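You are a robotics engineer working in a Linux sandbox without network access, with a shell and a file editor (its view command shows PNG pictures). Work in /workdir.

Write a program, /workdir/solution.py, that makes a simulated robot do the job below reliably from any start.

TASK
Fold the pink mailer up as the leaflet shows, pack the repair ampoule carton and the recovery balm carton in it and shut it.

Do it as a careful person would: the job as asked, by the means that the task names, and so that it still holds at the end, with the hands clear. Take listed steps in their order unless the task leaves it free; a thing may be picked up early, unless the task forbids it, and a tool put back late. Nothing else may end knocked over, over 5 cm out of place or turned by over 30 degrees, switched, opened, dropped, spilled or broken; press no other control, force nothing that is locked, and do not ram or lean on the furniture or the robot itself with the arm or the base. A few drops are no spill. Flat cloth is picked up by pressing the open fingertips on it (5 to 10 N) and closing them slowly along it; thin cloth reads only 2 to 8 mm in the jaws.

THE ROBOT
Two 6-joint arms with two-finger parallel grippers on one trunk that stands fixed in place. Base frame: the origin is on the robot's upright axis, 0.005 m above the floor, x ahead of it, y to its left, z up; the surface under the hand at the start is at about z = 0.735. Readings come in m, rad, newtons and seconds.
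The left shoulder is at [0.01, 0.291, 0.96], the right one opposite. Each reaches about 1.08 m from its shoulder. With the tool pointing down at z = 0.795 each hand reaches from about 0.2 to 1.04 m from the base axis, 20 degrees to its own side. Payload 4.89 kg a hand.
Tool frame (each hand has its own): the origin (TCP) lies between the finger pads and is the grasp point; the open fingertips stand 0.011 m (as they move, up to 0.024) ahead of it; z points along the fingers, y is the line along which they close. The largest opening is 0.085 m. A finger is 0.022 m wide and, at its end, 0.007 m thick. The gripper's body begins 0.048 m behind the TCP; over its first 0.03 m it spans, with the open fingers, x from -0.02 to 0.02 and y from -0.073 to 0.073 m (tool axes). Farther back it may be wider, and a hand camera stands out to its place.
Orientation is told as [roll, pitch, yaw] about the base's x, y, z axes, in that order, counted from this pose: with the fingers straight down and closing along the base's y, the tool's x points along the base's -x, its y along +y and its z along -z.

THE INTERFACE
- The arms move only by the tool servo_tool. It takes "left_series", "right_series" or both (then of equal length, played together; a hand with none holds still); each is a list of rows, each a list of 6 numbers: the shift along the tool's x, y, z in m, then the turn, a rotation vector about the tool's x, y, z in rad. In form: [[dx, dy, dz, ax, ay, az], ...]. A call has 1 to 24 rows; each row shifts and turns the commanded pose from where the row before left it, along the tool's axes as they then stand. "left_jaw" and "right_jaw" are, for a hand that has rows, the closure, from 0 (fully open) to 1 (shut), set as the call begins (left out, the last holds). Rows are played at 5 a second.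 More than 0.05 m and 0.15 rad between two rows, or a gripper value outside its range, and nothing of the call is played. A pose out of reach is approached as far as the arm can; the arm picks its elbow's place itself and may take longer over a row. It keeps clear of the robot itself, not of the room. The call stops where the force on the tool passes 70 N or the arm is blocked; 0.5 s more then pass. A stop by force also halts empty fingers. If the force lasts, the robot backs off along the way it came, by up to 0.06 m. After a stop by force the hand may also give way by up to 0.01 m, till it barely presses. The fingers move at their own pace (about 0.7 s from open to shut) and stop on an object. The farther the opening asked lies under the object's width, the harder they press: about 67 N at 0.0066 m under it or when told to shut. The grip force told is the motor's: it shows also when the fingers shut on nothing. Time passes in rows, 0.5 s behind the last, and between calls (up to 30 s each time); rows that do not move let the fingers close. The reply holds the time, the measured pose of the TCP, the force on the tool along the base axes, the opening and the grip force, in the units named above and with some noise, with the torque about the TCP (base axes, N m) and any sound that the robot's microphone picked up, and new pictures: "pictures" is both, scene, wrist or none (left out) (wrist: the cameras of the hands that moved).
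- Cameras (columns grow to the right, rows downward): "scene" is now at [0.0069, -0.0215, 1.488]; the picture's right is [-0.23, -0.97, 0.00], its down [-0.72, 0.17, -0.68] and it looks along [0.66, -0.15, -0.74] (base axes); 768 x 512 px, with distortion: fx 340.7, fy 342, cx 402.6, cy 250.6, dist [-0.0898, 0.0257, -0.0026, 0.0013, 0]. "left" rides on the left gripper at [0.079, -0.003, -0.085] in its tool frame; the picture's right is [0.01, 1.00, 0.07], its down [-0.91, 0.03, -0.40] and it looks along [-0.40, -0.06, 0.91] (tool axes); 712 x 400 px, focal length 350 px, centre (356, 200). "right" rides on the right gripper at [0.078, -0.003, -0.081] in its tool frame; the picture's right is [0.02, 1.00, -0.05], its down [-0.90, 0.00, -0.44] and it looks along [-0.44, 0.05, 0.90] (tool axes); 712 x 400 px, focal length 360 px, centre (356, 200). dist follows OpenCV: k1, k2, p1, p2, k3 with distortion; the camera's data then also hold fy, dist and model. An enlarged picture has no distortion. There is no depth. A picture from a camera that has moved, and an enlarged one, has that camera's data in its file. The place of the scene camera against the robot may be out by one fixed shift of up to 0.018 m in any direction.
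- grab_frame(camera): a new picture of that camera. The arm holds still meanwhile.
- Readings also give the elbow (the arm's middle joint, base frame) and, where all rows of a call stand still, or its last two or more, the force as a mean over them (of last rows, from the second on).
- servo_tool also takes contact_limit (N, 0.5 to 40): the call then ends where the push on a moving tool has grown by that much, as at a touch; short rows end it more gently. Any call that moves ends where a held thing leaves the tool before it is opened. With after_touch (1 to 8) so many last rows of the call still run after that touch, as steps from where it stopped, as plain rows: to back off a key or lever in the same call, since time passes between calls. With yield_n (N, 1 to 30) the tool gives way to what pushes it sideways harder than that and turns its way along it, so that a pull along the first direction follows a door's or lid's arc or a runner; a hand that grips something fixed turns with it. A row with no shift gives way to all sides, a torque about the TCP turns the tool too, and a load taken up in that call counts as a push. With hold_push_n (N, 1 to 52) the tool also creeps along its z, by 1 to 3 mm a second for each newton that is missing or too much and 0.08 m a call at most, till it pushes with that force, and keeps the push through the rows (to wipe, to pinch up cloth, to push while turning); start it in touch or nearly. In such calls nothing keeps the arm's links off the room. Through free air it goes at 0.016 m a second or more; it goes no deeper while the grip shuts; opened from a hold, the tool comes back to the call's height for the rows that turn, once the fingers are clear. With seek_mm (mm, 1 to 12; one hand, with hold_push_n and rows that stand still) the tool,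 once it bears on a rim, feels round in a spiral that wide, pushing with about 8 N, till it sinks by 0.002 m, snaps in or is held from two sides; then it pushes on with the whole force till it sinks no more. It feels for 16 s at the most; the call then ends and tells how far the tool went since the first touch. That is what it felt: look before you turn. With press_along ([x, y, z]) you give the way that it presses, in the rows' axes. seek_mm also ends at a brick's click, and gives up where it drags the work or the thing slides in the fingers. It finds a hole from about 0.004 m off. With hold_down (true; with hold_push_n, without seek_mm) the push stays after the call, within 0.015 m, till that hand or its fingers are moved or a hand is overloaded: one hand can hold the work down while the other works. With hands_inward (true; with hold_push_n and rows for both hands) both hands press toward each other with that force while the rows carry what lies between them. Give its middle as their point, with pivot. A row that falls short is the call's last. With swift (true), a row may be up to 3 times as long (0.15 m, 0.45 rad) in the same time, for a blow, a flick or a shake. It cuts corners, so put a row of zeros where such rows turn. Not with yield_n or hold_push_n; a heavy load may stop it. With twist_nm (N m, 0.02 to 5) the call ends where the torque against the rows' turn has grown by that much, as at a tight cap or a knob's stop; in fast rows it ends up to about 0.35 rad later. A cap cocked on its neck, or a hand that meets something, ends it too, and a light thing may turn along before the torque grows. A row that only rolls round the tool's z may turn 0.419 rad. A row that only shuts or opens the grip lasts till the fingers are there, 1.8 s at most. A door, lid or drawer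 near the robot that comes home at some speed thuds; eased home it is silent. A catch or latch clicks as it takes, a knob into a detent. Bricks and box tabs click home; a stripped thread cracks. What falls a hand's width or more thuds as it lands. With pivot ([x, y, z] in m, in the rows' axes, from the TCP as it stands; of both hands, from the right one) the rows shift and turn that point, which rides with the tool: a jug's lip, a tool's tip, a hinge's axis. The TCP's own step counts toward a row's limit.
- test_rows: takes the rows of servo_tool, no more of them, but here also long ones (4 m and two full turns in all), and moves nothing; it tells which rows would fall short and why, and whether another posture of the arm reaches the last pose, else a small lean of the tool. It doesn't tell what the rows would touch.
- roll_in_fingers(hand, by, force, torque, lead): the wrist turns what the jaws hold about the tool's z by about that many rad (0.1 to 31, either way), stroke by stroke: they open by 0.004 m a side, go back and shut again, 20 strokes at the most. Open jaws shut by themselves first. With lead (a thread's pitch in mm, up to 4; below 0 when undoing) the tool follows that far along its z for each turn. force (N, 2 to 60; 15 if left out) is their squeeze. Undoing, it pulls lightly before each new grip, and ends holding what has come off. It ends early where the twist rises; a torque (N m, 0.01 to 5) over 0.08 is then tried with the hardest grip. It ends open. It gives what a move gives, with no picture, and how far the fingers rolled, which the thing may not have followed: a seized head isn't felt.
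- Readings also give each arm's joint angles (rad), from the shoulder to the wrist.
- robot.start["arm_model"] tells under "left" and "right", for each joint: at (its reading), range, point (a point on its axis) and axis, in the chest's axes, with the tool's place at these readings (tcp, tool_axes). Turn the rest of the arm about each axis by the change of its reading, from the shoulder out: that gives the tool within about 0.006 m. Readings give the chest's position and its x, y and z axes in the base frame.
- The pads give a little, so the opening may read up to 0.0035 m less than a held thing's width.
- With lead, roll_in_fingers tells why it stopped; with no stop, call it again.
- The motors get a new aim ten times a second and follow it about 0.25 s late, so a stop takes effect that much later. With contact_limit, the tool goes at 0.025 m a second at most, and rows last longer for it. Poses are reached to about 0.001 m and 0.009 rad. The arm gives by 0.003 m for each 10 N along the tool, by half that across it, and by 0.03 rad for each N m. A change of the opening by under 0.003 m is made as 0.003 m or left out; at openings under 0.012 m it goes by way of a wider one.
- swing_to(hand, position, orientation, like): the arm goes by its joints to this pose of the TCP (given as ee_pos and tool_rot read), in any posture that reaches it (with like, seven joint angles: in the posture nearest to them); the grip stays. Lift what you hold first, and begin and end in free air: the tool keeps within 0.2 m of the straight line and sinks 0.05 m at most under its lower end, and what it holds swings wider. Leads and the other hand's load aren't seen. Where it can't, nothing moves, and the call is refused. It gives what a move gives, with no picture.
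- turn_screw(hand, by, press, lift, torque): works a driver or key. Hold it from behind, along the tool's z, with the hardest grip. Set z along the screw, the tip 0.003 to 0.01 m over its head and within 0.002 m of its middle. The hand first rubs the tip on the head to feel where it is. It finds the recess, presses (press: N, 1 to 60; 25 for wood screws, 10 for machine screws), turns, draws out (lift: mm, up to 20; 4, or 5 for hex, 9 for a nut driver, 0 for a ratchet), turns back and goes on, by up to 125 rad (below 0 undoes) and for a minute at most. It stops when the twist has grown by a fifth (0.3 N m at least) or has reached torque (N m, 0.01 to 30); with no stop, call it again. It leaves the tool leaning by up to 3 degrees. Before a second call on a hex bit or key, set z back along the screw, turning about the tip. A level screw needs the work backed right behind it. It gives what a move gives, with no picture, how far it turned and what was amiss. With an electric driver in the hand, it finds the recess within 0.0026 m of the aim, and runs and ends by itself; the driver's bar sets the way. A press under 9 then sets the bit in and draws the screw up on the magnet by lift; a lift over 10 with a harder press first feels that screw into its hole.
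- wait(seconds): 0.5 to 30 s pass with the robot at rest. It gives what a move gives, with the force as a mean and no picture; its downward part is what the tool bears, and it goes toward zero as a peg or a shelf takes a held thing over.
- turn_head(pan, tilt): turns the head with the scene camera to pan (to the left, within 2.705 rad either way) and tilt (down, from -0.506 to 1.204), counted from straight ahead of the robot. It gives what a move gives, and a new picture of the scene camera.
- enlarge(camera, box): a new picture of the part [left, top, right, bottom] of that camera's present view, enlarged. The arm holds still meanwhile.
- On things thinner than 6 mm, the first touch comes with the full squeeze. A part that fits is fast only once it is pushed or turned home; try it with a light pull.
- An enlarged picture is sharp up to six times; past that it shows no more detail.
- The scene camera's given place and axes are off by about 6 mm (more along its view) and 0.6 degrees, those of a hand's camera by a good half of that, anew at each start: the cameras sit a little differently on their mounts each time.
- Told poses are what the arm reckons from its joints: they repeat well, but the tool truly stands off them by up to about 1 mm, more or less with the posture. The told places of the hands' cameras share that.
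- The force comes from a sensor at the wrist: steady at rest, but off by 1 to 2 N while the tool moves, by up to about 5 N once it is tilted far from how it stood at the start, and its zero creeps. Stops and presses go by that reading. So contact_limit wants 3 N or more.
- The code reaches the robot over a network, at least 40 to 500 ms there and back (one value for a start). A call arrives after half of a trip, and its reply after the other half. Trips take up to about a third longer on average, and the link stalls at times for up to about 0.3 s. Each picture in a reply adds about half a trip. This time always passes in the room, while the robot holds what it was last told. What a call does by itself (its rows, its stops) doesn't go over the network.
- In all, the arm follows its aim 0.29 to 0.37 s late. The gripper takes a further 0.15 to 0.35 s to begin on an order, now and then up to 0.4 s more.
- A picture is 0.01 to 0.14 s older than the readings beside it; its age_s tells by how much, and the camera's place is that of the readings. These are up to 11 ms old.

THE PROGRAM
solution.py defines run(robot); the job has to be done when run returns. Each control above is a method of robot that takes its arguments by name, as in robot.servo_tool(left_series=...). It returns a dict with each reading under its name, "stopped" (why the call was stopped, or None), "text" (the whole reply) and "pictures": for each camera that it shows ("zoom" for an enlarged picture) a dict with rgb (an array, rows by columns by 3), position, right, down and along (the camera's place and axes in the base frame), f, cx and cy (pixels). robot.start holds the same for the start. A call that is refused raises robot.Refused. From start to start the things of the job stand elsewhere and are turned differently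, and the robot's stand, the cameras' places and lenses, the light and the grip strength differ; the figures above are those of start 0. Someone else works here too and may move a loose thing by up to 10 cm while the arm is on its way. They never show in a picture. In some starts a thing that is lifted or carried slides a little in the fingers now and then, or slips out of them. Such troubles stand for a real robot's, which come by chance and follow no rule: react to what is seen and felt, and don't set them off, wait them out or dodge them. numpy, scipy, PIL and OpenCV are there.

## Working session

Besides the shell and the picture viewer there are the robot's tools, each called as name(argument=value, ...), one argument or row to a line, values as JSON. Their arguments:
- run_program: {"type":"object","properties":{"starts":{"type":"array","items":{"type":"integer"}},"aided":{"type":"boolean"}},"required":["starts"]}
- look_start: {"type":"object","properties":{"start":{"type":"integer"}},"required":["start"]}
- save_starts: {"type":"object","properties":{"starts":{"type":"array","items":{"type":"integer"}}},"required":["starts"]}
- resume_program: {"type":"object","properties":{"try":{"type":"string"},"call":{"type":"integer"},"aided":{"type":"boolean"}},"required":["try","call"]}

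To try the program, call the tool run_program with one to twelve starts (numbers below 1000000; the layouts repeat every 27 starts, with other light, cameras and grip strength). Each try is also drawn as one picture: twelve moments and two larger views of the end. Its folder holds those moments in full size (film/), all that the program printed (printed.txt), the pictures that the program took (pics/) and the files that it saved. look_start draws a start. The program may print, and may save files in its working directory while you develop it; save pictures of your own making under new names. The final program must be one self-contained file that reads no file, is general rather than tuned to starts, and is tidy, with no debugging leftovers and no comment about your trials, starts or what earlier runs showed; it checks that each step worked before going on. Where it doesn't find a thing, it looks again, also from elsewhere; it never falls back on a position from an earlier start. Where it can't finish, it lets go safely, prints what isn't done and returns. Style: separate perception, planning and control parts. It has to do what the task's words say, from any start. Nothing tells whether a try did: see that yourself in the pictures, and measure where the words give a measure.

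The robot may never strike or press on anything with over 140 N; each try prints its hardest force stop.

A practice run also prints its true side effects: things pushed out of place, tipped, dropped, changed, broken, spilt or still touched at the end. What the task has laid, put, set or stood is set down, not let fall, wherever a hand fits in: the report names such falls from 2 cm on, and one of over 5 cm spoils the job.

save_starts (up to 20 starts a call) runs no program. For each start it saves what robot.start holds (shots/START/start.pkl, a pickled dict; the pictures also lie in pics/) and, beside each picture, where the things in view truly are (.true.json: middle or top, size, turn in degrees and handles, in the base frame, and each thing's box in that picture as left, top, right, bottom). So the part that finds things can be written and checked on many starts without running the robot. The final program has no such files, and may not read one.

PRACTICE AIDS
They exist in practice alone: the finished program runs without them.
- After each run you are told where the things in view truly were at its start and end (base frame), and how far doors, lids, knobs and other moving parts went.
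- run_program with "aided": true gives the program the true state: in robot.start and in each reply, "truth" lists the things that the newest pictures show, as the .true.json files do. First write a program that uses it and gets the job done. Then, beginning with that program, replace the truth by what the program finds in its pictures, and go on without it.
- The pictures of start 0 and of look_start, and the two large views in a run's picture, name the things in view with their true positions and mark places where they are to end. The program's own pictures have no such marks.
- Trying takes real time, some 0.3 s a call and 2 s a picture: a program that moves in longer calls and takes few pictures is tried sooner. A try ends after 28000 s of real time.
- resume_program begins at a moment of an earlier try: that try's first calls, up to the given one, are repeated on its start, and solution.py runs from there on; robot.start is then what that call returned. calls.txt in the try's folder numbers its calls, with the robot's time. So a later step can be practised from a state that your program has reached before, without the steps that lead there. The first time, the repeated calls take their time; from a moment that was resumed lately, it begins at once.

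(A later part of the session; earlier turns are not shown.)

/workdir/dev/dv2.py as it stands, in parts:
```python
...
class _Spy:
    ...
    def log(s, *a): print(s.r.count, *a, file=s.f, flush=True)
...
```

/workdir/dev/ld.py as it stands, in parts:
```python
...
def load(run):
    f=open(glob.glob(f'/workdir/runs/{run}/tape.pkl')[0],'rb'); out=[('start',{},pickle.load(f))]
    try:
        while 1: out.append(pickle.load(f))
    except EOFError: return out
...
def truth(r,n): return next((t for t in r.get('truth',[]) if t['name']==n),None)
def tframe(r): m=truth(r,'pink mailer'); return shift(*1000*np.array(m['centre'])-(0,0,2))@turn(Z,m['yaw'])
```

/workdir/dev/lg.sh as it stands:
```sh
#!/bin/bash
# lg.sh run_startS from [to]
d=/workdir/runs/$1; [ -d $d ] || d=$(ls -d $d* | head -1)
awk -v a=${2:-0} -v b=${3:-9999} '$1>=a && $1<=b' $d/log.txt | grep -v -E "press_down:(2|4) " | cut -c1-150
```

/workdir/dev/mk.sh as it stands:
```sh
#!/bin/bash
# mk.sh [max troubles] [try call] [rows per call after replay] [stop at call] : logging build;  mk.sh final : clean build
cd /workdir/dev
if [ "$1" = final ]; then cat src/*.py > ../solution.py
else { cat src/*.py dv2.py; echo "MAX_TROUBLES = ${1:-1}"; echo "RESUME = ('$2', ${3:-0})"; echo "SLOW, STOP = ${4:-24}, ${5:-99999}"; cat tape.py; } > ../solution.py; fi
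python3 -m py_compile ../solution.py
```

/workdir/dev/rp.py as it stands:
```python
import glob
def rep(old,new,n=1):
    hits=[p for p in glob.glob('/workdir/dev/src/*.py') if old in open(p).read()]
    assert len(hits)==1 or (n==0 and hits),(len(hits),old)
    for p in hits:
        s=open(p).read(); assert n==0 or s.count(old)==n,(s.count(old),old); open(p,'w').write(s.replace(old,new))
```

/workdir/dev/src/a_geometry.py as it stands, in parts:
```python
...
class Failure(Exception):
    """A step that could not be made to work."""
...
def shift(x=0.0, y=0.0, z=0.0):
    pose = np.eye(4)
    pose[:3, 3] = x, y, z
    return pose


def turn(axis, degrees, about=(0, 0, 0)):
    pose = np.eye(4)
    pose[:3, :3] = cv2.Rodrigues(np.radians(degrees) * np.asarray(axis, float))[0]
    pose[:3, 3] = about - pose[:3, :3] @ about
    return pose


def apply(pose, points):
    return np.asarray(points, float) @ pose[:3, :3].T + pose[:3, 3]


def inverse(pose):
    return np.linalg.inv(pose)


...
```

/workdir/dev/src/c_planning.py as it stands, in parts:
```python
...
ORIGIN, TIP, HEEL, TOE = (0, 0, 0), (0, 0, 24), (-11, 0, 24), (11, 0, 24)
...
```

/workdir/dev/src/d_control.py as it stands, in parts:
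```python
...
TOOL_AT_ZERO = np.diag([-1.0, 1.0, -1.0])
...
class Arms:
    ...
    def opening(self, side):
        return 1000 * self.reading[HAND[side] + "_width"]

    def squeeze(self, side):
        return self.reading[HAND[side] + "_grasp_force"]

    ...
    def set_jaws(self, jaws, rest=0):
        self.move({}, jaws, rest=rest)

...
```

```bash
cd /workdir/dev; ./lg.sh 044_start11 33 61 | cut -c1-130; echo;  ./lg.sh 044_start1 255 273 | cut -c1-130; echo; ./lg.sh 044_start2 264 282 | cut -c1-130; echo; ./lg.sh 044_start3 260 272 | cut -c1-130
```

```text
33 LOOK   @-1,0,0 y-0.1
34 se_back_wall:7 l-1,-2,5 w0 r-1,0,1 w0  @-1,0,0 y-0.2 
35 se_back_wall:9 l-1,-2,4 w0 r-1,-1,3 w0 FW=-3 @-1,-6,29 y-0.2 t22 
36 se_back_wall:10 l-1,-3,5 w0  @-1,-6,29 y-0.2 t22 
37 se_back_wall:11 r-1,-1,0 w0  @1,-5,6 y-1.1 t5 
38 se_back_wall:12 r-1,-1,0 w0  @1,-5,6 y-1.2 t5 
39 se_back_wall:13 r-1,0,1 w0 FW=-1 @2,-5,5 y-1.4 t4 
42 press_down:14 r0,-2,22 w0  @1,-5,0 y-1.5 
43 se_back_wall:16 l-1,-2,5 w0 r3,-1,22 w0 BW=110 @17,-6,0 y-7.5 
44 se_back_wall:16 l-1,-3,4 w0 r2,-2,22 w0 BW=59 L=1 @17,-6,0 y-7.5 
45 se_back_wall:16 l-1,-2,4 w0 r2,-2,22 w0  @17,-6,0 y-7.6 
46 se_back_wall:16 l-1,-2,5 w0 r2,-2,22 w0  @17,-6,0 y-7.6 
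47 se_back_wall:17 l0,-2,5 w0 r-1,0,0 w0  @17,-7,0 y-7.3 
48 park:6 l1,0,2 w0 r-2,1,0 w0  @17,-7,0 y-7.3 
49 LOOK back:56 tuck:4  @-1,0,0 y-0.1
50 e_front_wall:5 l0,-1,2 w0  @-1,0,0 y-0.1 
51 e_front_wall:6 l0,-1,2 w0  @-1,0,0 y-0.1 
54 press_down:14 l-3,-3,23 w0  @0,0,0 y-0.3 
55 press_down:14 l-1,-1,26 w0  @0,0,0 y-0.3 
56 e_front_wall:8 l0,-1,26 w0 r-2,-1,0 w0  @0,1,0 y-0.2 
57 e_front_wall:9 l-1,-1,25 w0 r-1,0,0 w0 FW=32 @-1,26,0 y12.2 
58 e_front_wall:9 l-1,0,25 w0 r-1,0,0 w0  @-1,26,0 y12.2 
59 e_front_wall:10 l1,-1,2 w0  @-2,25,0 y12.2 
60 park:6 l1,-1,2 w0 r-2,0,0 w0  @-2,25,0 y12.2 
61 LOOK front:33  @-1,0,0 y-0.1
61 TROUBLE the front crease stands at 33 degrees

255 carry:2 l0,0,4 w3  @-1,5,1 y0.8 
256 let_go:3 l0,0,4 w30  @0,0,1 y0.8 
257 park:6 l0,0,2 w30  @1,1,1 y0.3 
258 LOOK   @1,0,1 y0.8
259 lead_tuck_in:5 l-1,-1,3 w0 r2,0,1 w0  @1,0,1 y0.8 
260 lead_tuck_in:8 l0,-1,3 w0 r2,0,0 w0  @0,-1,1 y0.8 
261 lead_tuck_in:9 r2,-1,5 w0 BW=91 L=14 TF=107 @0,9,1 y2.8 
262 lead_tuck_in:10 l0,1,4 w0 r1,-1,1 w0 TF=87 @8,-24,1 y5.8 
263 lead_tuck_in:11 l0,2,4 w0  @9,-25,1 y6.8 
264 lead_tuck_in:12 r1,0,0 w0 L=8 TF=62 @10,-33,1 y7.1 
265 lead_tuck_in:13 r1,-1,-1 w0  @10,-33,1 y7.1 
266 press_lid:2 r1,-1,0 w0 L=5 TF=47 @25,-28,1 y25.1 
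267 press_lid:3 r4,-3,1 w0 TF=77 @26,-26,1 y32.9 
268 press_lid:5 r1,0,0 w0 TF=62 @27,-27,1 y33.2 
269 park:6 l1,0,1 w0 r0,0,0 w0  @27,-27,1 y33.3 
270 LOOK lid:77 tuck:100  @0,0,1 y0.5
271 look_at_lid:2 l2,2,4 w85  @1,0,1 y0.3 
273 park:6 l1,-1,1 w85  @0,0,1 y1.0 
273 LOOK LID 8 true None
273 TROUBLE the lid crease stands at 8 degrees

264 carry:2 l1,0,0 w3  @1,-1,0 y0.9 
265 let_go:3 l1,0,0 w30  @1,-1,-1 y0.9 
266 park:6 l0,1,0 w30  @1,0,-1 y0.2 
267 LOOK   @0,-1,-1 y0.5
268 lead_tuck_in:5 l1,0,-1 w0 r1,-2,-3 w0  @0,-1,-1 y0.5 
269 lead_tuck_in:8 l1,0,0 w0 r0,-1,-2 w0  @0,-1,-1 y0.5 
270 lead_tuck_in:9 l0,-1,5 w0 L=10 TF=121 @0,-2,-1 y0.5 
271 lead_tuck_in:10 l-1,1,2 w0 r-1,-2,0 w0 TF=90 @-5,-26,-1 y-6.5 
272 lead_tuck_in:11 r0,-2,2 w0  @-6,-27,-1 y-6.5 
273 lead_tuck_in:12 l0,1,1 w0 L=6 @-11,-34,-1 y-4.5 
274 lead_tuck_in:13 l0,1,0 w0 L=3 TF=64 @-12,-38,-1 y-5.8 
275 press_lid:2 l0,1,0 w0 L=-1 TF=50 @-20,-42,-1 y-13.5 
276 press_lid:3 l-1,0,2 w0 TF=98 @-15,-39,0 y-17.2 
277 press_lid:5 l0,1,1 w0 TF=82 @-15,-39,-1 y-17.8 
278 park:6 l1,0,0 w0 r-1,0,-1 w0  @-15,-39,-1 y-18.5 
279 LOOK lid:74 tuck:100  @32,-115,-1 y-1.9
280 look_at_lid:2 r1,-4,0 w85 TF=63 @32,-115,-1 y-1.9 
282 park:6 r-1,-1,0 w85  @32,-115,-1 y-1.9 
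282 LOOK LID 90 true None

260 LOOK   @0,0,1 y0.7
261 lead_tuck_in:5 l0,0,1 w0 r0,1,1 w0  @0,0,1 y0.7 
262 lead_tuck_in:8 l1,0,1 w0 r1,1,2 w0  @0,-2,1 y0.7 
263 lead_tuck_in:9 r0,0,6 w0 L=14 TF=107 @-1,9,1 y2.7 
264 lead_tuck_in:10 l1,1,4 w0 r-1,-1,2 w0 L=59 TF=115 @0,2,1 y1.7 
265 lead_tuck_in:11 l1,1,10 w0 L=63 @0,4,1 y2.2 
266 lead_tuck_in:12 l0,-1,7 w0 r1,1,1 w0 L=67 TF=105 @-1,4,1 y2.0 
267 lead_tuck_in:13 l0,0,7 w0 r1,1,0 w0  @-1,4,1 y2.0 
268 press_lid:2 l0,-1,6 w0 r1,1,2 w0  @-1,4,1 y2.0 
269 press_lid:3 r0,1,8 w0 L=92 TF=88 @0,5,1 y1.9 
270 press_lid:5 r1,0,0 w0  @0,5,1 y1.9 
271 park:6 l0,0,1 w0 r0,0,1 w0  @0,5,1 y1.7 
272 LOOK lid:76 tuck:100  @1,0,1 y0.4
```

```bash
cd /workdir/dev; python3 - <<'E'
from ld import *
for run in ('044_start1','044_start2','044_start3','036_start0'):
    T=load(run); L=[l.split() for l in open(f'/workdir/runs/{run}/log.txt')]
    print(run)
    for l in L:
        if l[1] in ('pick_up:16',) or l[1].startswith('pack:') and run=='044_start2':
            n,k,r=T[int(l[0])]; h='left' if 'left_series' in k else 'right'; t=truth(r,'repair ampoule carton' if h=='left' else 'recovery balm carton')
            print(l[0],l[1],h[0],'cmd',round(85*(1-k.get(h+'_jaw',np.nan)),1),'w',round(1000*r[h+'_width'],1),'F',r[h+'_grasp_force'],t and t['size'], r[h+'_force'] if l[1].startswith('pack') else '', re.findall('heard.*',r['text']))
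    print('maxgrip',max(r['left_grasp_force'] for n,k,r in T if n=='servo_tool'))
E
```

```text
044_start1
179 pick_up:16 l cmd 48.5 w 49.1 F 1.7 [0.049, 0.096, 0.019]  []
180 pick_up:16 l cmd 45.3 w 48.7 F 10.3 [0.049, 0.096, 0.019]  []
181 pick_up:16 l cmd 42.1 w 48.7 F 19.1 [0.049, 0.096, 0.019]  []
198 pick_up:16 r cmd 42.5 w 42.4 F 0.3 [0.042, 0.101, 0.019]  []
199 pick_up:16 r cmd 39.3 w 42.0 F 7.8 [0.042, 0.101, 0.019]  []
200 pick_up:16 r cmd 36.1 w 42.0 F 13.7 [0.042, 0.101, 0.019]  []
201 pick_up:16 r cmd 32.9 w 41.6 F 23.8 [0.042, 0.101, 0.019]  []
maxgrip 21.2
044_start2
186 pick_up:16 l cmd 41.5 w 41.7 F 0.1 [0.043, 0.084, 0.018]  ['heard: crack']
187 pick_up:16 l cmd 41.5 w 41.7 F 0.1 [0.043, 0.084, 0.018]  []
188 pick_up:16 l cmd 38.3 w 38.7 F 0.4 [0.043, 0.084, 0.018]  []
189 pick_up:16 l cmd 35.1 w 38.1 F 22.4 [0.043, 0.084, 0.018]  []
190 pack:15 l cmd nan w 38.1 F 22.4 [0.043, 0.084, 0.018] [0.9, 0.2, 0.4] []
191 pack:16 l cmd nan w 38.1 F 22.1 [0.043, 0.084, 0.018] [1.1, 0.4, 0.3] []
192 pack:17 l cmd nan w 38.1 F 22.1 [0.043, 0.084, 0.018] [1.4, 0.5, 1.2] []
193 pack:21 l cmd 44.1 w 44.1 F 0.1 [0.043, 0.084, 0.018] [1.5, 0.5, 1.0] []
194 pack:22 l cmd nan w 44.4 F 0.1 [0.043, 0.084, 0.018] [0.8, 0.8, 1.1] []
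209 pick_up:16 r cmd 37.5 w 38.1 F 2.7 [0.038, 0.09, 0.019]  []
210 pick_up:16 r cmd 34.3 w 37.2 F 23.1 [0.038, 0.09, 0.019]  []
211 pack:15 r cmd nan w 37.2 F 23.0 [0.038, 0.09, 0.019] [0.4, 0.5, 0.7] []
212 pack:16 r cmd nan w 37.2 F 23.5 [0.038, 0.09, 0.019] [0.4, 0.5, 0.5] []
213 pack:17 r cmd nan w 37.2 F 22.8 [0.038, 0.09, 0.019] [0.7, 0.2, 1.7] []
214 pack:21 r cmd 43.2 w 43.2 F 0.2 [0.038, 0.09, 0.019] [0.4, 0.3, 0.9] []
215 pack:22 r cmd nan w 43.2 F 0.1 [0.038, 0.09, 0.019] [0.8, 0.4, 0.6] []
maxgrip 71.5
044_start3
180 pick_up:16 l cmd 41.0 w 42.5 F 7.3 [0.043, 0.084, 0.02]  []
181 pick_up:16 l cmd 37.8 w 42.1 F 26.4 [0.043, 0.084, 0.02]  []
201 pick_up:16 r cmd 41.5 w 42.1 F 0.0 [0.042, 0.099, 0.019]  []
202 pick_up:16 r cmd 38.3 w 40.7 F 12.2 [0.042, 0.099, 0.019]  []
203 pick_up:16 r cmd 35.1 w 39.6 F 29.7 [0.042, 0.099, 0.019]  []
maxgrip 86.4
036_start0
162 pick_up:16 l cmd 46.5 w 47.1 F 4.3 [0.048, 0.093, 0.018]  []
163 pick_up:16 l cmd 43.3 w 46.8 F 24.2 [0.048, 0.093, 0.018]  []
180 pick_up:16 r cmd 40.5 w 40.8 F 2.6 [0.041, 0.097, 0.019]  []
181 pick_up:16 r cmd 37.3 w 40.5 F 19.1 [0.041, 0.097, 0.019]  []
maxgrip 62.7
```

```bash
cd /workdir/dev; python3 - <<'E'
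from ld import *
T=load('044_start2')
for i in range(183,190):
    n,k,r=T[i]; t=truth(r,'repair ampoule carton'); C=shift(*1000*np.array(t['centre']))@turn(Z,t['yaw'])
    print(i,n,len(k.get('left_series',[])),k.get('left_jaw'),r['time_s'],r['left_width'],r['left_grasp_force'],r['left_force'],apply(inverse(C),1000*np.array(r['left_ee_pos'])),np.degrees(r['left_tool_rot']),t['centre'],t['yaw'],t['size'])
print(T[186][2]['text'][-700:]); print(T[186][2]['stopped']); print(truth(T[183][2],'repair ampoule carton'), truth(T[183][2],'pink mailer inside'))
E
cat ../runs/044_start2/printed.txt; tail -3 ../runs/044_start2/calls.txt
```

```text
The mailer is folded, packed and shut.
280 597.8 s servo_tool
281 597.9 s grab_frame
282 601.6 s servo_toolTraceback (most recent call last):
  File "<stdin>", line 5, in <module>
KeyError: 'time_s'
```

```bash
cd /workdir/dev; python3 - <<'E'
from ld import *
T=load('044_start2')
for i in range(183,190):
    n,k,r=T[i]
    if n!='servo_tool': continue
    t=truth(r,'repair ampoule carton'); C=shift(*1000*np.array(t['centre']))@turn(Z,t['yaw'])
    print(i,len(k.get('left_series',[])),k.get('left_jaw'),r['time_s'],r['left_width'],r['left_grasp_force'],r['left_force'],apply(inverse(C),1000*np.array(r['left_ee_pos'])),np.degrees(r['left_tool_rot']),t['centre'],t['yaw'],t['size'])
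print(T[186][2]['text'][-500:]); print(T[186][2]['stopped']); print(truth(T[184][2],'repair ampoule carton'), truth(T[0][2],'pink mailer inside'))
E
```

```text
184 4 0.22941174120741958 406.7 0.066 0.1 [1.3, 0.0, 0.6] [  0.21 -13.27  40.9 ] [ 0.11 -0.17 -9.97] [0.79, 0.272, 0.758] -100.0 [0.043, 0.084, 0.018]
185 5 None 408.4 0.066 0.0 [0.8, 0.1, 0.7] [  0.27 -13.05  17.7 ] [ 0.11 -0.11 -9.97] [0.79, 0.272, 0.758] -100.0 [0.043, 0.084, 0.018]
186 4 0.5117646823838902 410.6 0.0417 0.1 [0.9, 0.2, 0.7] [  0.27 -13.05  17.4 ] [  0.23  -0.11 -10.03] [0.79, 0.272, 0.758] -100.0 [0.043, 0.084, 0.018]
187 4 0.5117646823838902 412.1 0.0417 0.1 [0.7, 0.1, 0.7] [  1.24 -12.78  17.5 ] [  0.23  -0.17 -10.03] [0.79, 0.272, 0.758] -100.0 [0.043, 0.084, 0.018]
188 4 0.5494117412074195 413.7 0.0387 0.4 [0.9, -0.1, 0.8] [  0.25 -12.95  17.5 ] [  0.23  -0.17 -10.03] [0.79, 0.271, 0.758] -100.0 [0.043, 0.084, 0.018]
189 4 0.5870588000309489 415.6 0.0381 22.4 [0.5, 0.0, 0.7] [  0.25 -12.95  17.7 ] [  0.23  -0.17 -10.03] [0.79, 0.271, 0.758] -100.0 [0.043, 0.084, 0.018]
41]
right_moment: [-0.05, -0.01, 0.0]
right_width: 0.0852
right_grasp_force: 0.0
right_joint angles: [-0.148, 0.099, 0.0, 1.995, 2.08, 1.309, -0.044]
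right_elbow: [0.1021, -0.419, 1.383]
left joints allow a turn about the tool's z of: [2.793, -3.142]
chest position: [0.0, 0.0001, 0.9601]
chest axes: [[1.0, 0.0, 0.0], [0.0, 1.0, 0.0], [0.0, 0.0, 1.0]]
head pan, tilt: [-0.035, 0.799]
heard: crack
stopped in row 4 (left hand): the held thing left the tool; the commanded pose is now the measured one
stopped in row 4 (left hand): the held thing left the tool; the commanded pose is now the measured one
{'name': 'repair ampoule carton', 'centre': [0.79, 0.272, 0.758], 'size': [0.043, 0.084, 0.018], 'yaw': -100.0, 'tilt': 0, 'foot_top_z': [0.749, 0.767]} {'name': 'pink mailer inside', 'top': [0.719, -0.11, 0.752], 'size': [0.137, 0.081], 'yaw': -99.0}
```

```bash
cd /workdir; cat > solution.py <<'E'
import re
def run(robot):
    def jaw(g):
        r = robot.servo_tool(left_series=[[0]*6]*2, left_jaw=1-g/85)
        return f"{g:.1f}:{1000*r['left_width']:.1f}/{r['left_grasp_force']}" + ("S" if r['stopped'] else ""), 'crack' in r['text']
    out=[jaw(47)[0]]
    for k in range(14):
        g = 43.5-0.5*k
        s, c = jaw(g); out.append(s)
        if c: out.append('CRACK'); break
        s, c = jaw(g+3.1)
        if c: out.append('CRACK on opening'); break
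    print(*out)
E
```

```text
(no output)
```

resume_program(
  try="044_start2",
  call=185,
)

```text
start 2: the program ran to its end; ended at 430 s after 12 calls; force stops 0; side effects: care ampoules broken; the hand isn't clear of care ampoules; picture: runs/045_start2/film.png
truly, at the start (base frame, m): pink mailer middle [0.715, -0.109, 0.75], turned -99.0 degrees; repair ampoule carton middle [0.79, 0.272, 0.758], turned -100.0 degrees; pink mailer inside top [0.719, -0.11, 0.752], turned -99.0 degrees; recovery balm carton middle [0.767, -0.42, 0.758], turned -106.0 degrees; pink mailer right inner wall middle [0.685, -0.298, 0.75], turned to 0.0 degrees (shut 90.0, open 0.0); pink mailer right wall top middle [0.69, -0.264, 0.75], turned to 0.0 degrees (shut 90.0, open 0.0); pink mailer right front ear middle [0.614, -0.206, 0.75], turned to -0.0 degrees (shut 90.0, open 0.0); pink mailer left front ear middle [0.649, 0.014, 0.75], turned to -0.0 degrees (shut 90.0, open 0.0); pink mailer left inner wall middle [0.745, 0.08, 0.75], turned to 0.0 degrees (shut 90.0, open 0.0); pink mailer right outer wall middle [0.696, -0.23, 0.75], turned to -0.0 degrees (shut 90.0, open 0.0); pink mailer left wall top middle [0.739, 0.047, 0.75], turned to 0.0 degrees (shut 90.0, open 0.0); pink mailer left outer wall middle [0.734, 0.012, 0.75], turned to -0.0 degrees (shut 90.0, open 0.0); pink mailer front wall middle [0.631, -0.096, 0.75], turned to 0.0 degrees (shut 90.0, open 0.0); pink mailer right back ear middle [0.781, -0.232, 0.75], turned to 0.0 degrees (shut 90.0, open 0.0); pink mailer left back ear middle [0.815, -0.012, 0.75], turned to 0.0 degrees (shut 90.0, open 0.0); blue plug middle [0.796, -0.555, 0.756], turned -77.0 degrees
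truly, at the end (base frame, m): pink mailer middle [0.653, 0.002, 0.75], turned -96.0 degrees; repair ampoule carton middle [0.79, 0.272, 0.758], turned -100.0 degrees; pink mailer inside top [0.657, 0.001, 0.752], turned -96.0 degrees; recovery balm carton middle [0.767, -0.42, 0.758], turned -106.0 degrees; pink mailer left lid wing middle [0.719, 0.098, 0.866], turned to 0.0 degrees (shut 90.0, open 0.0); pink mailer left back ear middle [0.692, 0.086, 0.781], turned to 89.5 degrees (shut 90.0, open 0.0); pink mailer left outer wall middle [0.662, 0.092, 0.782], turned to 89.6 degrees (shut 90.0, open 0.0); pink mailer left wall top middle [0.662, 0.089, 0.813], turned to 91.5 degrees (shut 90.0, open 0.0); pink mailer left inner wall middle [0.661, 0.085, 0.782], turned to 87.9 degrees (shut 90.0, open 0.0); pink mailer left front ear middle [0.631, 0.092, 0.781], turned to 89.5 degrees (shut 90.0, open 0.0); pink mailer right lid wing middle [0.7, -0.106, 0.866], turned to -1.4 degrees (shut 90.0, open 0.0); pink mailer right wall top middle [0.645, -0.086, 0.814], turned to 87.4 degrees (shut 90.0, open 0.0); pink mailer right front ear middle [0.614, -0.083, 0.781], turned to 89.5 degrees (shut 90.0, open 0.0); pink mailer right outer wall middle [0.644, -0.089, 0.782], turned to 89.6 degrees (shut 90.0, open 0.0); pink mailer right inner wall middle [0.645, -0.082, 0.783], turned to 92.8 degrees (shut 90.0, open 0.0); pink mailer back wall middle [0.707, -0.004, 0.782], turned to 89.3 degrees (shut 90.0, open 0.0)
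truly, parts that move: pink mailer right inner wall turns from 90 (shut) to 0 (open) degrees: 0 at the start, 0 to 109.6 on the way, 92.8 at the end; pink mailer right wall top turns from 90 (shut) to 0 (open) degrees: 0 at the start, 0 to 99.1 on the way, 87.4 at the end; pink mailer right front ear turns from 90 (shut) to 0 (open) degrees: -0 at the start, -0 to 143.8 on the way, 89.5 at the end; pink mailer left front ear turns from 90 (shut) to 0 (open) degrees: -0 at the start, -0 to 144.2 on the way, 89.5 at the end; pink mailer left inner wall turns from 90 (shut) to 0 (open) degrees: 0 at the start, 0 to 109.2 on the way, 87.9 at the end; pink mailer right outer wall turns from 90 (shut) to 0 (open) degrees: -0 at the start, -0 to 93.7 on the way, 89.6 at the end; pink mailer left wall top turns from 90 (shut) to 0 (open) degrees: 0 at the start, 0 to 98 on the way, 91.5 at the end; pink mailer left outer wall turns from 90 (shut) to 0 (open) degrees: -0 at the start, -0 to 92.7 on the way, 89.6 at the end
47.0:46.8/0.0 43.5:44.1/0.0 43.0:43.2/0.9 42.5:43.2/0.5 42.0:42.9/4.0 41.5:42.9/5.9 41.0:38.4/14.6 CRACK
```

```bash
cd /workdir; cat > solution.py <<'E'
import re
def run(robot):
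    def jaw(g):
        r = robot.servo_tool(left_series=[[0]*6]*1, left_jaw=1-g/85)
        s = f"{g:.1f}:{1000*r['left_width']:.1f}/{r['left_grasp_force']}" + ("S" if r['stopped'] else "") + ("CRACK" if 'crack' in r['text'] else "")
        for _ in range(2):
            r = robot.wait(seconds=0.5)
            s += f",{1000*r['left_width']:.1f}/{r['left_grasp_force']}" + ("CRACK" if 'crack' in r['text'] else "")
        return s
    for g in (48.7, 45.6, 42.5, 39.4, 36.3, 33.2):
        s = jaw(g); print(s)
        if 'CRACK' in s: break
E
```

```text
(no output)
```

resume_program(
  try="044_start2",
  call=185,
)

```text
start 2: the program ran to its end; ended at 427 s after 15 calls; force stops 0; side effects: care ampoules broken; care ampoules is still touched; picture: runs/046_start2/film.png
truly, at the start (base frame, m): pink mailer middle [0.715, -0.109, 0.75], turned -99.0 degrees; repair ampoule carton middle [0.79, 0.272, 0.758], turned -100.0 degrees; pink mailer inside top [0.719, -0.11, 0.752], turned -99.0 degrees; recovery balm carton middle [0.767, -0.42, 0.758], turned -106.0 degrees; pink mailer right inner wall middle [0.685, -0.298, 0.75], turned to 0.0 degrees (shut 90.0, open 0.0); pink mailer right wall top middle [0.69, -0.264, 0.75], turned to 0.0 degrees (shut 90.0, open 0.0); pink mailer right front ear middle [0.614, -0.206, 0.75], turned to -0.0 degrees (shut 90.0, open 0.0); pink mailer left front ear middle [0.649, 0.014, 0.75], turned to -0.0 degrees (shut 90.0, open 0.0); pink mailer left inner wall middle [0.745, 0.08, 0.75], turned to 0.0 degrees (shut 90.0, open 0.0); pink mailer right outer wall middle [0.696, -0.23, 0.75], turned to -0.0 degrees (shut 90.0, open 0.0); pink mailer left wall top middle [0.739, 0.047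, 0.75], turned to 0.0 degrees (shut 90.0, open 0.0); pink mailer left outer wall middle [0.734, 0.012, 0.75], turned to -0.0 degrees (shut 90.0, open 0.0); pink mailer front wall middle [0.631, -0.096, 0.75], turned to 0.0 degrees (shut 90.0, open 0.0); pink mailer right back ear middle [0.781, -0.232, 0.75], turned to 0.0 degrees (shut 90.0, open 0.0); pink mailer left back ear middle [0.815, -0.012, 0.75], turned to 0.0 degrees (shut 90.0, open 0.0); blue plug middle [0.796, -0.555, 0.756], turned -77.0 degrees
truly, at the end (base frame, m): pink mailer middle [0.653, 0.002, 0.75], turned -96.0 degrees; repair ampoule carton middle [0.79, 0.272, 0.758], turned -100.0 degrees; pink mailer inside top [0.657, 0.001, 0.752], turned -96.0 degrees; recovery balm carton middle [0.767, -0.42, 0.758], turned -106.0 degrees; pink mailer left lid wing middle [0.719, 0.098, 0.866], turned to 0.0 degrees (shut 90.0, open 0.0); pink mailer left back ear middle [0.692, 0.086, 0.781], turned to 89.5 degrees (shut 90.0, open 0.0); pink mailer left outer wall middle [0.662, 0.092, 0.782], turned to 89.6 degrees (shut 90.0, open 0.0); pink mailer left wall top middle [0.662, 0.089, 0.813], turned to 91.5 degrees (shut 90.0, open 0.0); pink mailer left inner wall middle [0.661, 0.085, 0.782], turned to 87.9 degrees (shut 90.0, open 0.0); pink mailer right lid wing middle [0.7, -0.106, 0.866], turned to -1.4 degrees (shut 90.0, open 0.0); pink mailer right wall top middle [0.645, -0.086, 0.814], turned to 87.4 degrees (shut 90.0, open 0.0); pink mailer right outer wall middle [0.644, -0.089, 0.782], turned to 89.6 degrees (shut 90.0, open 0.0); pink mailer right inner wall middle [0.645, -0.082, 0.783], turned to 92.8 degrees (shut 90.0, open 0.0); pink mailer back wall middle [0.707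, -0.004, 0.782], turned to 89.3 degrees (shut 90.0, open 0.0); pink mailer lid middle [0.709, -0.004, 0.866], turned to -0.9 degrees (shut 90.0, open 0.0); pink mailer front wall middle [0.599, 0.007, 0.782], turned to 89.3 degrees (shut 90.0, open 0.0)
truly, parts that move: pink mailer right inner wall turns from 90 (shut) to 0 (open) degrees: 0 at the start, 0 to 92.8 on the way, 92.8 at the end; pink mailer right wall top turns from 90 (shut) to 0 (open) degrees: 0 at the start, 0 to 87.4 on the way, 87.4 at the end; pink mailer right front ear turns from 90 (shut) to 0 (open) degrees: -0 at the start, -0 to -0 on the way, -0 at the end; pink mailer left front ear turns from 90 (shut) to 0 (open) degrees: -0 at the start, -0 to -0 on the way, -0 at the end; pink mailer left inner wall turns from 90 (shut) to 0 (open) degrees: 0 at the start, 0 to 87.9 on the way, 87.9 at the end; pink mailer right outer wall turns from 90 (shut) to 0 (open) degrees: -0 at the start, -0 to 89.6 on the way, 89.6 at the end; pink mailer left wall top turns from 90 (shut) to 0 (open) degrees: 0 at the start, 0 to 91.5 on the way, 91.5 at the end; pink mailer left outer wall turns from 90 (shut) to 0 (open) degrees: -0 at the start, -0 to 89.6 on the way, 89.6 at the end
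48.7:48.9/0.0,48.9/0.0,48.9/0.0
45.6:45.9/0.0,45.9/0.1,45.9/0.0
42.5:43.2/1.5,43.2/1.0,43.2/1.2
39.4:42.3/24.7,42.3/24.8,42.3/24.8
36.3:39.3/18.9CRACK,39.3/19.5,39.3/19.4
```

```bash
cd /workdir; cat > solution.py <<'E'
import re
def run(robot):
    def jaw(g, waits=0):
        r = robot.servo_tool(left_series=[[0]*6]*1, left_jaw=1-g/85)
        s = f"{g:.1f}:{1000*r['left_width']:.1f}/{r['left_grasp_force']}" + ("S" if r['stopped'] else "") + ("CRACK" if 'crack' in r['text'] else "")+f"@{r['time_s']%100:.1f}"
        for _ in range(waits):
            r = robot.wait(seconds=1)
            s += f",{1000*r['left_width']:.1f}/{r['left_grasp_force']}" + ("CRACK" if 'crack' in r['text'] else "")
        return s
    for g in (42.2, 41.8, 41.4, 40.0, 40.3, 40.6, 41.0):
        jaw(g+9.3); jaw(g+6.2)
        s = jaw(g+3.1)+' '+jaw(g,1); print(s)
        if 'CRACK' in s: break
E
```

```text
(no output)
```

resume_program(
  try="044_start2",
  call=185,
)

```text
start 2: the program ran to its end; ended at 462 s after 35 calls; force stops 0; side effects: care ampoules is still touched; picture: runs/047_start2/film.png
truly, at the start (base frame, m): pink mailer middle [0.715, -0.109, 0.75], turned -99.0 degrees; repair ampoule carton middle [0.79, 0.272, 0.758], turned -100.0 degrees; pink mailer inside top [0.719, -0.11, 0.752], turned -99.0 degrees; recovery balm carton middle [0.767, -0.42, 0.758], turned -106.0 degrees; pink mailer right inner wall middle [0.685, -0.298, 0.75], turned to 0.0 degrees (shut 90.0, open 0.0); pink mailer right wall top middle [0.69, -0.264, 0.75], turned to 0.0 degrees (shut 90.0, open 0.0); pink mailer right front ear middle [0.614, -0.206, 0.75], turned to -0.0 degrees (shut 90.0, open 0.0); pink mailer left front ear middle [0.649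, 0.014, 0.75], turned to -0.0 degrees (shut 90.0, open 0.0); pink mailer left inner wall middle [0.745, 0.08, 0.75], turned to 0.0 degrees (shut 90.0, open 0.0); pink mailer right outer wall middle [0.696, -0.23, 0.75], turned to -0.0 degrees (shut 90.0, open 0.0); pink mailer left wall top middle [0.739, 0.047, 0.75], turned to 0.0 degrees (shut 90.0, open 0.0); pink mailer left outer wall middle [0.734, 0.012, 0.75], turned to -0.0 degrees (shut 90.0, open 0.0); pink mailer front wall middle [0.631, -0.096, 0.75], turned to 0.0 degrees (shut 90.0, open 0.0); pink mailer right back ear middle [0.781, -0.232, 0.75], turned to 0.0 degrees (shut 90.0, open 0.0); pink mailer left back ear middle [0.815, -0.012, 0.75], turned to 0.0 degrees (shut 90.0, open 0.0); blue plug middle [0.796, -0.555, 0.756], turned -77.0 degrees
truly, at the end (base frame, m): pink mailer middle [0.653, 0.002, 0.75], turned -96.0 degrees; repair ampoule carton middle [0.79, 0.272, 0.758], turned -100.0 degrees; pink mailer inside top [0.657, 0.001, 0.752], turned -96.0 degrees; recovery balm carton middle [0.767, -0.42, 0.758], turned -106.0 degrees; pink mailer left back ear middle [0.692, 0.086, 0.781], turned to 89.5 degrees (shut 90.0, open 0.0); pink mailer left lid wing middle [0.719, 0.098, 0.866], turned to 0.0 degrees (shut 90.0, open 0.0); pink mailer left outer wall middle [0.662, 0.092, 0.782], turned to 89.6 degrees (shut 90.0, open 0.0); pink mailer left wall top middle [0.662, 0.089, 0.813], turned to 91.5 degrees (shut 90.0, open 0.0); pink mailer left inner wall middle [0.661, 0.085, 0.782], turned to 87.9 degrees (shut 90.0, open 0.0); pink mailer right lid wing middle [0.7, -0.106, 0.866], turned to -1.4 degrees (shut 90.0, open 0.0); pink mailer right wall top middle [0.645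, -0.086, 0.814], turned to 87.4 degrees (shut 90.0, open 0.0); pink mailer right outer wall middle [0.644, -0.089, 0.782], turned to 89.6 degrees (shut 90.0, open 0.0); pink mailer right inner wall middle [0.645, -0.082, 0.783], turned to 92.8 degrees (shut 90.0, open 0.0); pink mailer back wall middle [0.707, -0.004, 0.782], turned to 89.3 degrees (shut 90.0, open 0.0); pink mailer lid middle [0.709, -0.004, 0.866], turned to -0.9 degrees (shut 90.0, open 0.0); pink mailer front wall middle [0.599, 0.007, 0.782], turned to 89.3 degrees (shut 90.0, open 0.0)
truly, parts that move: pink mailer right inner wall turns from 90 (shut) to 0 (open) degrees: 0 at the start, 0 to 92.8 on the way, 92.8 at the end; pink mailer right wall top turns from 90 (shut) to 0 (open) degrees: 0 at the start, 0 to 87.4 on the way, 87.4 at the end; pink mailer right front ear turns from 90 (shut) to 0 (open) degrees: -0 at the start, -0 to -0 on the way, -0 at the end; pink mailer left front ear turns from 90 (shut) to 0 (open) degrees: -0 at the start, -0 to -0 on the way, -0 at the end; pink mailer left inner wall turns from 90 (shut) to 0 (open) degrees: 0 at the start, 0 to 87.9 on the way, 87.9 at the end; pink mailer right outer wall turns from 90 (shut) to 0 (open) degrees: -0 at the start, -0 to 89.6 on the way, 89.6 at the end; pink mailer left wall top turns from 90 (shut) to 0 (open) degrees: 0 at the start, 0 to 91.5 on the way, 91.5 at the end; pink mailer left outer wall turns from 90 (shut) to 0 (open) degrees: -0 at the start, -0 to 89.6 on the way, 89.6 at the end
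45.3:45.9/0.0@12.9 42.2:42.9/4.7@14.5,42.9/4.5
44.9:45.6/0.1@20.6 41.8:42.9/6.5@22.2,42.9/6.0
44.5:44.4/0.1@28.3 41.4:42.9/7.2@29.9,42.9/6.9
43.1:43.2/0.1@36.0 40.0:42.3/17.2@37.6,42.3/17.2
43.4:43.5/0.0@43.7 40.3:42.3/16.7@45.3,42.3/16.8
43.7:43.5/0.1@51.4 40.6:42.9/10.8@52.9,42.9/10.8
44.1:44.1/0.1@59.1 41.0:42.9/8.5@60.7,42.9/8.9
```

```bash
cd /workdir/dev
python3 - <<'E'
from rp import rep
rep('''        for gap in carton.width - np.arange(0, 15, 3.2):
            self.arms.set_jaws({side: gap}, rest=3)
            if self.arms.squeeze(side) > 18 and self.arms.opening(side) > gap + 2:
                return side, carton
        raise Failure(f"the fingers closed beside the {name}")
''','''        if not self.arms.grip_gently(side, carton.width):
            raise Failure(f"the fingers closed beside the {name}")
        return side, carton
''')
rep('''    def lift(self, sides''','''    def grip_gently(self, side, width):
        """Close on a frail thing a little farther each time, in short strokes: a long one ends in a blow."""
        for gap in width + np.arange(3, -10, -1.5):
            for strokes in (3, 2, 1, 0):
                self.set_jaws({side: gap + strokes * SHORTEST_STROKE})
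            if self.squeeze(side) > 6.5:
                return True
        return False

    def lift(self, sides''')
rep('''MAX_ROWS = 24
''','''MAX_ROWS = 24
SHORTEST_STROKE = 3.1
''')
E
python3 - <<'E'
from ld import *
def pose(r,h):
    p=shift(*1000*np.array(r[h+'_ee_pos'])); p[:3,:3]=Rotation.from_euler('xyz',r[h+'_tool_rot']).as_matrix()@TOOL_AT_ZERO; return p
C=[(x,y,24) for x in (-11,11) for y in (-6.5,6.5)]
for run,rng in (('044_start11',[(39,46,'right'),(52,58,'left')]),('039_start11',[(42,50,'right'),(58,63,'left')])):
    T=load(run); z0=truth(T[0][2],'pink mailer')['centre'][2]*1000-1.5
    F=tframe(T[33][2])
    for a,b,h in rng:
        for i in range(a,b+1):
            r=T[i][2]; P=apply(pose(r,h),C); lo=P[P[:,2].argmin()]; o='left' if h=='right' else 'right'
            print(run[:3],i,apply(inverse(F),apply(pose(r,h),TIP))[:2].round(1),round(lo[2]-z0,1),r[h+'_force'],r[h+'_moment'],r['time_s'],np.round(r[o+'_joint angles'],1) if run[2]=='4' else '', re.findall('heard.*',r['text']) or '')
E
```

```text
044 39 [-10.1 -15.5] 6.6 [-0.4, 0.5, 1.4] [-0.09, 0.14, -0.05] 75.6 [-0.2  1.   0.   1.4  2.5  0.4  1.6] 
044 40 [-10.  -15.6] 6.6 [-0.5, 0.3, 1.4] [-0.09, 0.13, -0.06] 77.0 [-0.2  1.   0.   1.4  2.5  0.4  1.6] 
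044 41 [-10.7 -15.5] 3.0 [-1.0, 0.1, 6.4] [-0.07, 0.04, -0.05] 78.8 [-0.2  1.   0.   1.4  2.5  0.4  1.6] 
044 42 [-10.6 -15.4] 2.3 [-1.6, -0.6, 21.8] [0.01, -0.14, -0.12] 80.6 [-0.2  1.   0.   1.4  2.5  0.4  1.6] 
044 43 [ -9.6 -15.3] 2.5 [-0.7, -2.8, 21.8] [0.02, -0.17, -0.07] 86.2 [-0.2  0.3  0.   2.2  2.6  0.5  1.7] 
044 44 [ -9.7 -15.3] 2.5 [-1.1, -2.8, 21.8] [0.02, -0.17, -0.08] 91.9 [-0.2  0.4  0.   2.1  2.5  0.5  1.7] 
044 45 [ -9.7 -15.3] 2.5 [-1.3, -2.5, 21.8] [0.04, -0.2, -0.07] 97.5 [-0.2  0.4  0.   2.   2.5  0.4  1.6] 
044 46 [ -9.7 -15.3] 2.5 [-1.7, -2.5, 21.7] [0.04, -0.18, -0.08] 99.1 [-0.2  0.6  0.   1.7  2.4  0.4  1.6] 
044 52 [ -6.3 -18.3] 7.2 [-0.9, -0.3, 2.2] [0.25, -0.1, 0.11] 110.8 [ 0.   0.3  0.   1.7  2.   1.3 -0.2] 
044 53 [ -6.3 -18.1] 1.5 [-1.6, -0.7, 6.1] [0.25, -0.11, 0.12] 112.6 [ 0.   0.3  0.   1.7  2.   1.3 -0.2] 
044 54 [ -6.2 -17.8] 0.4 [-3.8, 2.9, 23.4] [0.06, -0.04, 0.1] 114.4 [ 0.   0.3  0.   1.7  2.   1.3 -0.2] 
044 55 [ -6.2 -17.8] 0.3 [-1.4, 0.4, 26.2] [0.02, -0.09, 0.11] 115.8 [ 0.   0.3  0.   1.7  2.   1.3 -0.2] 
044 56 [ -6.2 -17.8] 0.3 [-1.1, -0.2, 26.2] [0.03, -0.04, 0.11] 118.8 [ 0.5  0.9  0.   2.2  3.8  1.5 -0.1] 
044 57 [ -6.8 -16.7] 0.0 [-1.0, 0.7, 25.3] [0.14, -0.14, 0.17] 124.5 [ 0.5  0.7  0.   2.1  3.6  1.5 -0.1] 
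044 58 [ -6.8 -16.7] 0.0 [-0.4, 0.7, 24.6] [0.15, -0.17, 0.17] 126.7 [ 0.6  0.7  0.   2.3  3.8  1.5 -0.1] 
039 42 [-10.1 -15.3] 2.5 [0.9, 0.2, 19.3] [-0.01, -0.13, -0.1] 80.6  
039 43 [-10.  -15.3] 2.5 [-1.6, -0.8, 21.8] [0.02, -0.14, -0.08] 82.0  
039 44 [-10.1 -15.4] 2.4 [-1.9, -1.1, 23.7] [0.03, -0.15, -0.07] 83.4  
039 45 [-10.  -15.4] 2.5 [0.6, 2.3, 23.3] [0.08, -0.21, -0.06] 84.8  
039 46 [-10.1 -15.4] 2.5 [0.6, 2.4, 23.2] [0.08, -0.19, -0.06] 86.2  
039 47 [ -9.6 -15.6] 2.4 [-1.5, -1.2, 23.6] [0.01, -0.15, -0.09] 91.9  
039 48 [ -9.6 -15.3] 2.4 [-0.9, -1.0, 23.9] [0.0, -0.17, -0.11] 97.5  
039 49 [ -9.6 -15.3] 2.4 [-0.6, -1.0, 23.7] [0.02, -0.17, -0.09] 103.3  
039 50 [ -9.6 -15.3] 2.4 [-1.3, -1.3, 24.0] [0.03, -0.16, -0.07] 108.8  
039 58 [-20.2 -19.5] 1.3 [-2.0, -0.9, 7.1] [0.29, -0.15, 0.17] 123.7  
039 59 [-20.  -19.1] 0.4 [-3.7, 0.4, 23.6] [0.15, -0.07, 0.12] 125.5  
039 60 [-19.9 -19.1] 0.3 [-1.7, 0.5, 26.4] [0.15, -0.1, 0.14] 126.9  
039 61 [-19.9 -19.1] 0.3 [-2.5, 0.2, 26.8] [0.17, -0.14, 0.15] 129.9  
039 62 [-19.8 -18.6] -0.0 [-0.1, 0.0, 25.9] [0.17, -0.17, 0.18] 135.5  
039 63 [-19.8 -18.6] -0.0 [0.5, 0.4, 25.2] [0.12, -0.17, 0.17] 137.7  
```

```bash
cd /workdir/dev; for s in 1 2 3; do grep -E "back_wall:(13|16|17)|front_wall:(8|9)" ../runs/044_start$s/log.txt | cut -c1-100; done; ./mk.sh 0 044_start11 42 2 56
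```

```text
31 se_back_wall:13 r0,-2,-1 w0  @4,-5,6 y-1.7 t4 
39 se_back_wall:16 l0,1,4 w0 r2,-5,22 w0 BW=111 @7,-4,1 y-3.8 
40 se_back_wall:16 l0,2,4 w0 r2,-4,22 w0 BW=98 @8,-5,1 y-4.3 
41 se_back_wall:16 l0,1,5 w0 r2,-4,22 w0 BW=62 @8,-4,1 y-4.2 
42 se_back_wall:16 l0,1,4 w0 r2,-4,22 w0  @8,-4,1 y-4.2 
43 se_back_wall:17 l0,1,4 w0 r0,-2,-1 w0  @7,-6,1 y-4.1 
53 e_front_wall:8 l1,-1,28 w0 r0,-4,-1 w0  @1,1,1 y0.5 
54 e_front_wall:9 l1,2,27 w0 r1,-3,0 w0 FW=72 @1,2,1 y0.7 
55 e_front_wall:9 l1,2,27 w0 r0,-1,-1 w0 FW=48 @1,2,1 y0.8 
39 se_back_wall:13 l0,1,4 w0 FW=-1 @-1,-2,4 y0.4 t4 
47 se_back_wall:16 l-1,2,27 w0 r0,-4,-2 w0 BW=110 @-1,1,-1 y0.6 
48 se_back_wall:16 l-1,2,27 w0 r0,-3,-1 w0 BW=99 @-1,1,-1 y0.6 
49 se_back_wall:16 l-1,3,27 w0 r0,-4,-2 w0 BW=87 @-1,1,-1 y0.6 
50 se_back_wall:16 l-1,2,27 w0 r1,-4,-2 w0 BW=64 L=1 @-1,1,-1 y0.7 
51 se_back_wall:17 l-1,1,2 w0 r0,-4,-2 w0  @0,0,-1 y0.5 
61 e_front_wall:8 l1,-3,1 w0 r0,-1,23 w0  @0,-1,-1 y0.1 
62 e_front_wall:9 l0,0,2 w0 r1,-1,23 w0 FW=76 @0,-1,-1 y0.2 
63 e_front_wall:9 l-1,1,2 w0 r1,-1,23 w0 FW=50 @0,-1,-1 y0.1 
30 se_back_wall:13 r1,1,1 w0  @1,-6,6 y-0.1 t4 
37 se_back_wall:16 l-1,-1,2 w0 r2,2,23 w0 BW=110 @1,-3,1 y-0.2 
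38 se_back_wall:16 l0,-1,2 w0 r2,2,23 w0 BW=98 @1,-3,1 y-0.2 
39 se_back_wall:16 l1,-1,2 w0 r2,2,22 w0 BW=86 @1,-3,1 y-0.2 
40 se_back_wall:16 l0,-1,1 w0 r2,2,23 w0 BW=64 L=1 @1,-3,1 y-0.2 
41 se_back_wall:17 l0,-1,2 w0 r2,1,1 w0  @1,-5,1 y-0.1 
50 e_front_wall:8 l0,-1,24 w0 r0,0,0 w0  @0,1,1 y0.7 
51 e_front_wall:9 l0,1,24 w0 r1,-1,1 w0 FW=72 @1,2,1 y1.0 
52 e_front_wall:9 l0,1,24 w0 r1,1,0 w0 FW=48 @0,2,1 y0.9 
```

resume_program(
  try="044_start11",
  call=42,
  aided=true,
)

```text
start 11: the program ran to its end; ended at 100 s after 14 calls; force stops 0; side effects: care box is still touched; picture: runs/048_start11/film.png
truly, at the start (base frame, m): pink mailer middle [0.668, 0.162, 0.75], turned -51.0 degrees; repair ampoule carton middle [0.653, 0.434, 0.758], turned -43.0 degrees; pink mailer inside top [0.671, 0.165, 0.752], turned -51.0 degrees; recovery balm carton middle [0.777, -0.161, 0.758], turned -92.0 degrees; pink mailer left inner wall middle [0.547, 0.311, 0.75], turned to 0.0 degrees (shut 90.0, open 0.0); pink mailer right front ear middle [0.673, 0.023, 0.75], turned to -0.0 degrees (shut 90.0, open 0.0); pink mailer left wall top middle [0.568, 0.284, 0.75], turned to 0.0 degrees (shut 90.0, open 0.0); pink mailer left outer wall middle [0.59, 0.257, 0.75], turned to -0.0 degrees (shut 90.0, open 0.0); pink mailer right inner wall middle [0.788, 0.014, 0.75], turned to 0.0 degrees (shut 90.0, open 0.0); pink mailer right wall top middle [0.767, 0.04, 0.75], turned to 0.0 degrees (shut 90.0, open 0.0); pink mailer left front ear middle [0.532, 0.196, 0.75], turned to -0.0 degrees (shut 90.0, open 0.0); pink mailer left back ear middle [0.663, 0.302, 0.75], turned to 0.0 degrees (shut 90.0, open 0.0); pink mailer right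 outer wall middle [0.745, 0.067, 0.75], turned to -0.0 degrees (shut 90.0, open 0.0); pink mailer front wall middle [0.601, 0.109, 0.75], turned to 0.0 degrees (shut 90.0, open 0.0); pink mailer left lid wing middle [0.734, 0.349, 0.75], turned to 0.0 degrees (shut 90.0, open 0.0); pink mailer back wall middle [0.734, 0.216, 0.75], turned to -0.0 degrees (shut 90.0, open 0.0)
truly, at the end (base frame, m): pink mailer middle [0.62, 0.082, 0.75], turned -82.0 degrees; repair ampoule carton middle [0.653, 0.434, 0.758], turned -43.0 degrees; pink mailer inside top [0.624, 0.083, 0.752], turned -82.0 degrees; recovery balm carton middle [0.777, -0.161, 0.758], turned -92.0 degrees; pink mailer front wall middle [0.536, 0.07, 0.75], turned to 0.4 degrees (shut 90.0, open 0.0); pink mailer back wall middle [0.688, 0.092, 0.778], turned to 63.2 degrees (shut 90.0, open 0.0); pink mailer left lid wing middle [0.71, 0.199, 0.854], turned to 0.9 degrees (shut 90.0, open 0.0); pink mailer left outer wall middle [0.603, 0.203, 0.75], turned to 0.0 degrees (shut 90.0, open 0.0); pink mailer left front ear middle [0.521, 0.181, 0.75], turned to 0.0 degrees (shut 90.0, open 0.0); pink mailer tuck flap middle [0.758, 0.102, 0.926], turned to 1.4 degrees (shut 90.0, open 0.0); pink mailer left back ear middle [0.672, 0.202, 0.777], turned to 0.0 degrees (shut 90.0, open 0.0); pink mailer right front ear middle [0.553, -0.04, 0.751], turned to 0.3 degrees (shut 90.0, open 0.0); pink mailer left wall top middle [0.598, 0.238, 0.75], turned to 0.0 degrees (shut 90.0, open 0.0); pink mailer right outer wall middle [0.637, -0.039, 0.75], turned to 0.0 degrees (shut 90.0, open 0.0); pink mailer lid middle [0.724, 0.097, 0.854], turned to 1.1 degrees (shut 90.0, open 0.0); pink mailer right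 back ear middle [0.703, -0.019, 0.777], turned to 0.0 degrees (shut 90.0, open 0.0)
truly, parts that move: pink mailer left inner wall turns from 90 (shut) to 0 (open) degrees: 0 at the start, 0 to 0 on the way, -0 at the end; pink mailer right front ear turns from 90 (shut) to 0 (open) degrees: -0 at the start, -0 to 0.3 on the way, 0.3 at the end; pink mailer left wall top turns from 90 (shut) to 0 (open) degrees: 0 at the start, 0 to 0.1 on the way, 0 at the end; pink mailer left outer wall turns from 90 (shut) to 0 (open) degrees: -0 at the start, -0.1 to 0.3 on the way, 0 at the end; pink mailer right inner wall turns from 90 (shut) to 0 (open) degrees: 0 at the start, 0 to 0 on the way, -0 at the end; pink mailer right wall top turns from 90 (shut) to 0 (open) degrees: 0 at the start, 0 to 0.1 on the way, 0.1 at the end; pink mailer left front ear turns from 90 (shut) to 0 (open) degrees: -0 at the start, -0 to 0.1 on the way, 0 at the end; pink mailer left back ear turns from 90 (shut) to 0 (open) degrees: 0 at the start, 0 to 0 on the way, 0 at the end
```

```bash
cd /workdir/dev; ./lg.sh 048 42 60
```

```text
42 press_down:14 r0,-2,22 w0  @1,-5,0 y-1.5 
43 se_back_wall:16 l-1,-1,4 w0 r0,-1,21 w0 BW=14 L=10 @1,-2,0 y-1.5 
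44 se_back_wall:16 l-3,-1,4 w0 r1,-1,22 w0 BW=26 @1,-2,0 y-1.5 
45 se_back_wall:16 l-3,0,5 w0 r1,-2,22 w0 BW=39 @2,-2,0 y-1.9 
46 se_back_wall:16 l-3,0,4 w0 r1,-1,22 w0 BW=53 @2,-2,0 y-2.4 
47 se_back_wall:16 l-3,-1,3 w0 r1,1,21 w0 BW=67 @3,-2,0 y-3.1 
48 se_back_wall:16 l-5,0,4 w0 r3,0,22 w0 BW=82 @5,-3,0 y-5.9 
49 se_back_wall:16 l-9,0,3 w0 r4,-1,22 w0 BW=96 @10,-4,0 y-8.8 
50 se_back_wall:16 l-8,-1,5 w0 r4,-2,22 w0 BW=110 @15,-7,0 y-7.6 
51 se_back_wall:16 l-1,-1,4 w0 r4,-2,22 w0 BW=122 @16,-7,0 y-6.6 
52 se_back_wall:16 l-1,3,8 w0 r3,-4,20 w0 BW=133 TF=9 @16,-7,0 y-6.5 
53 se_back_wall:16 l0,-2,5 w0 r2,-2,22 w0 BW=123 L=6 TF=2 @16,-7,0 y-6.5 
54 se_back_wall:16 l-1,-2,5 w0 r2,-2,22 w0 BW=110 @16,-7,0 y-6.5 
55 se_back_wall:16 l0,-2,5 w0 r2,-2,22 w0 BW=96 @16,-7,0 y-6.5 
56 se_back_wall:16 l-1,-2,4 w0 r2,-3,22 w0 BW=63 L=1 @16,-7,0 y-6.5 
```

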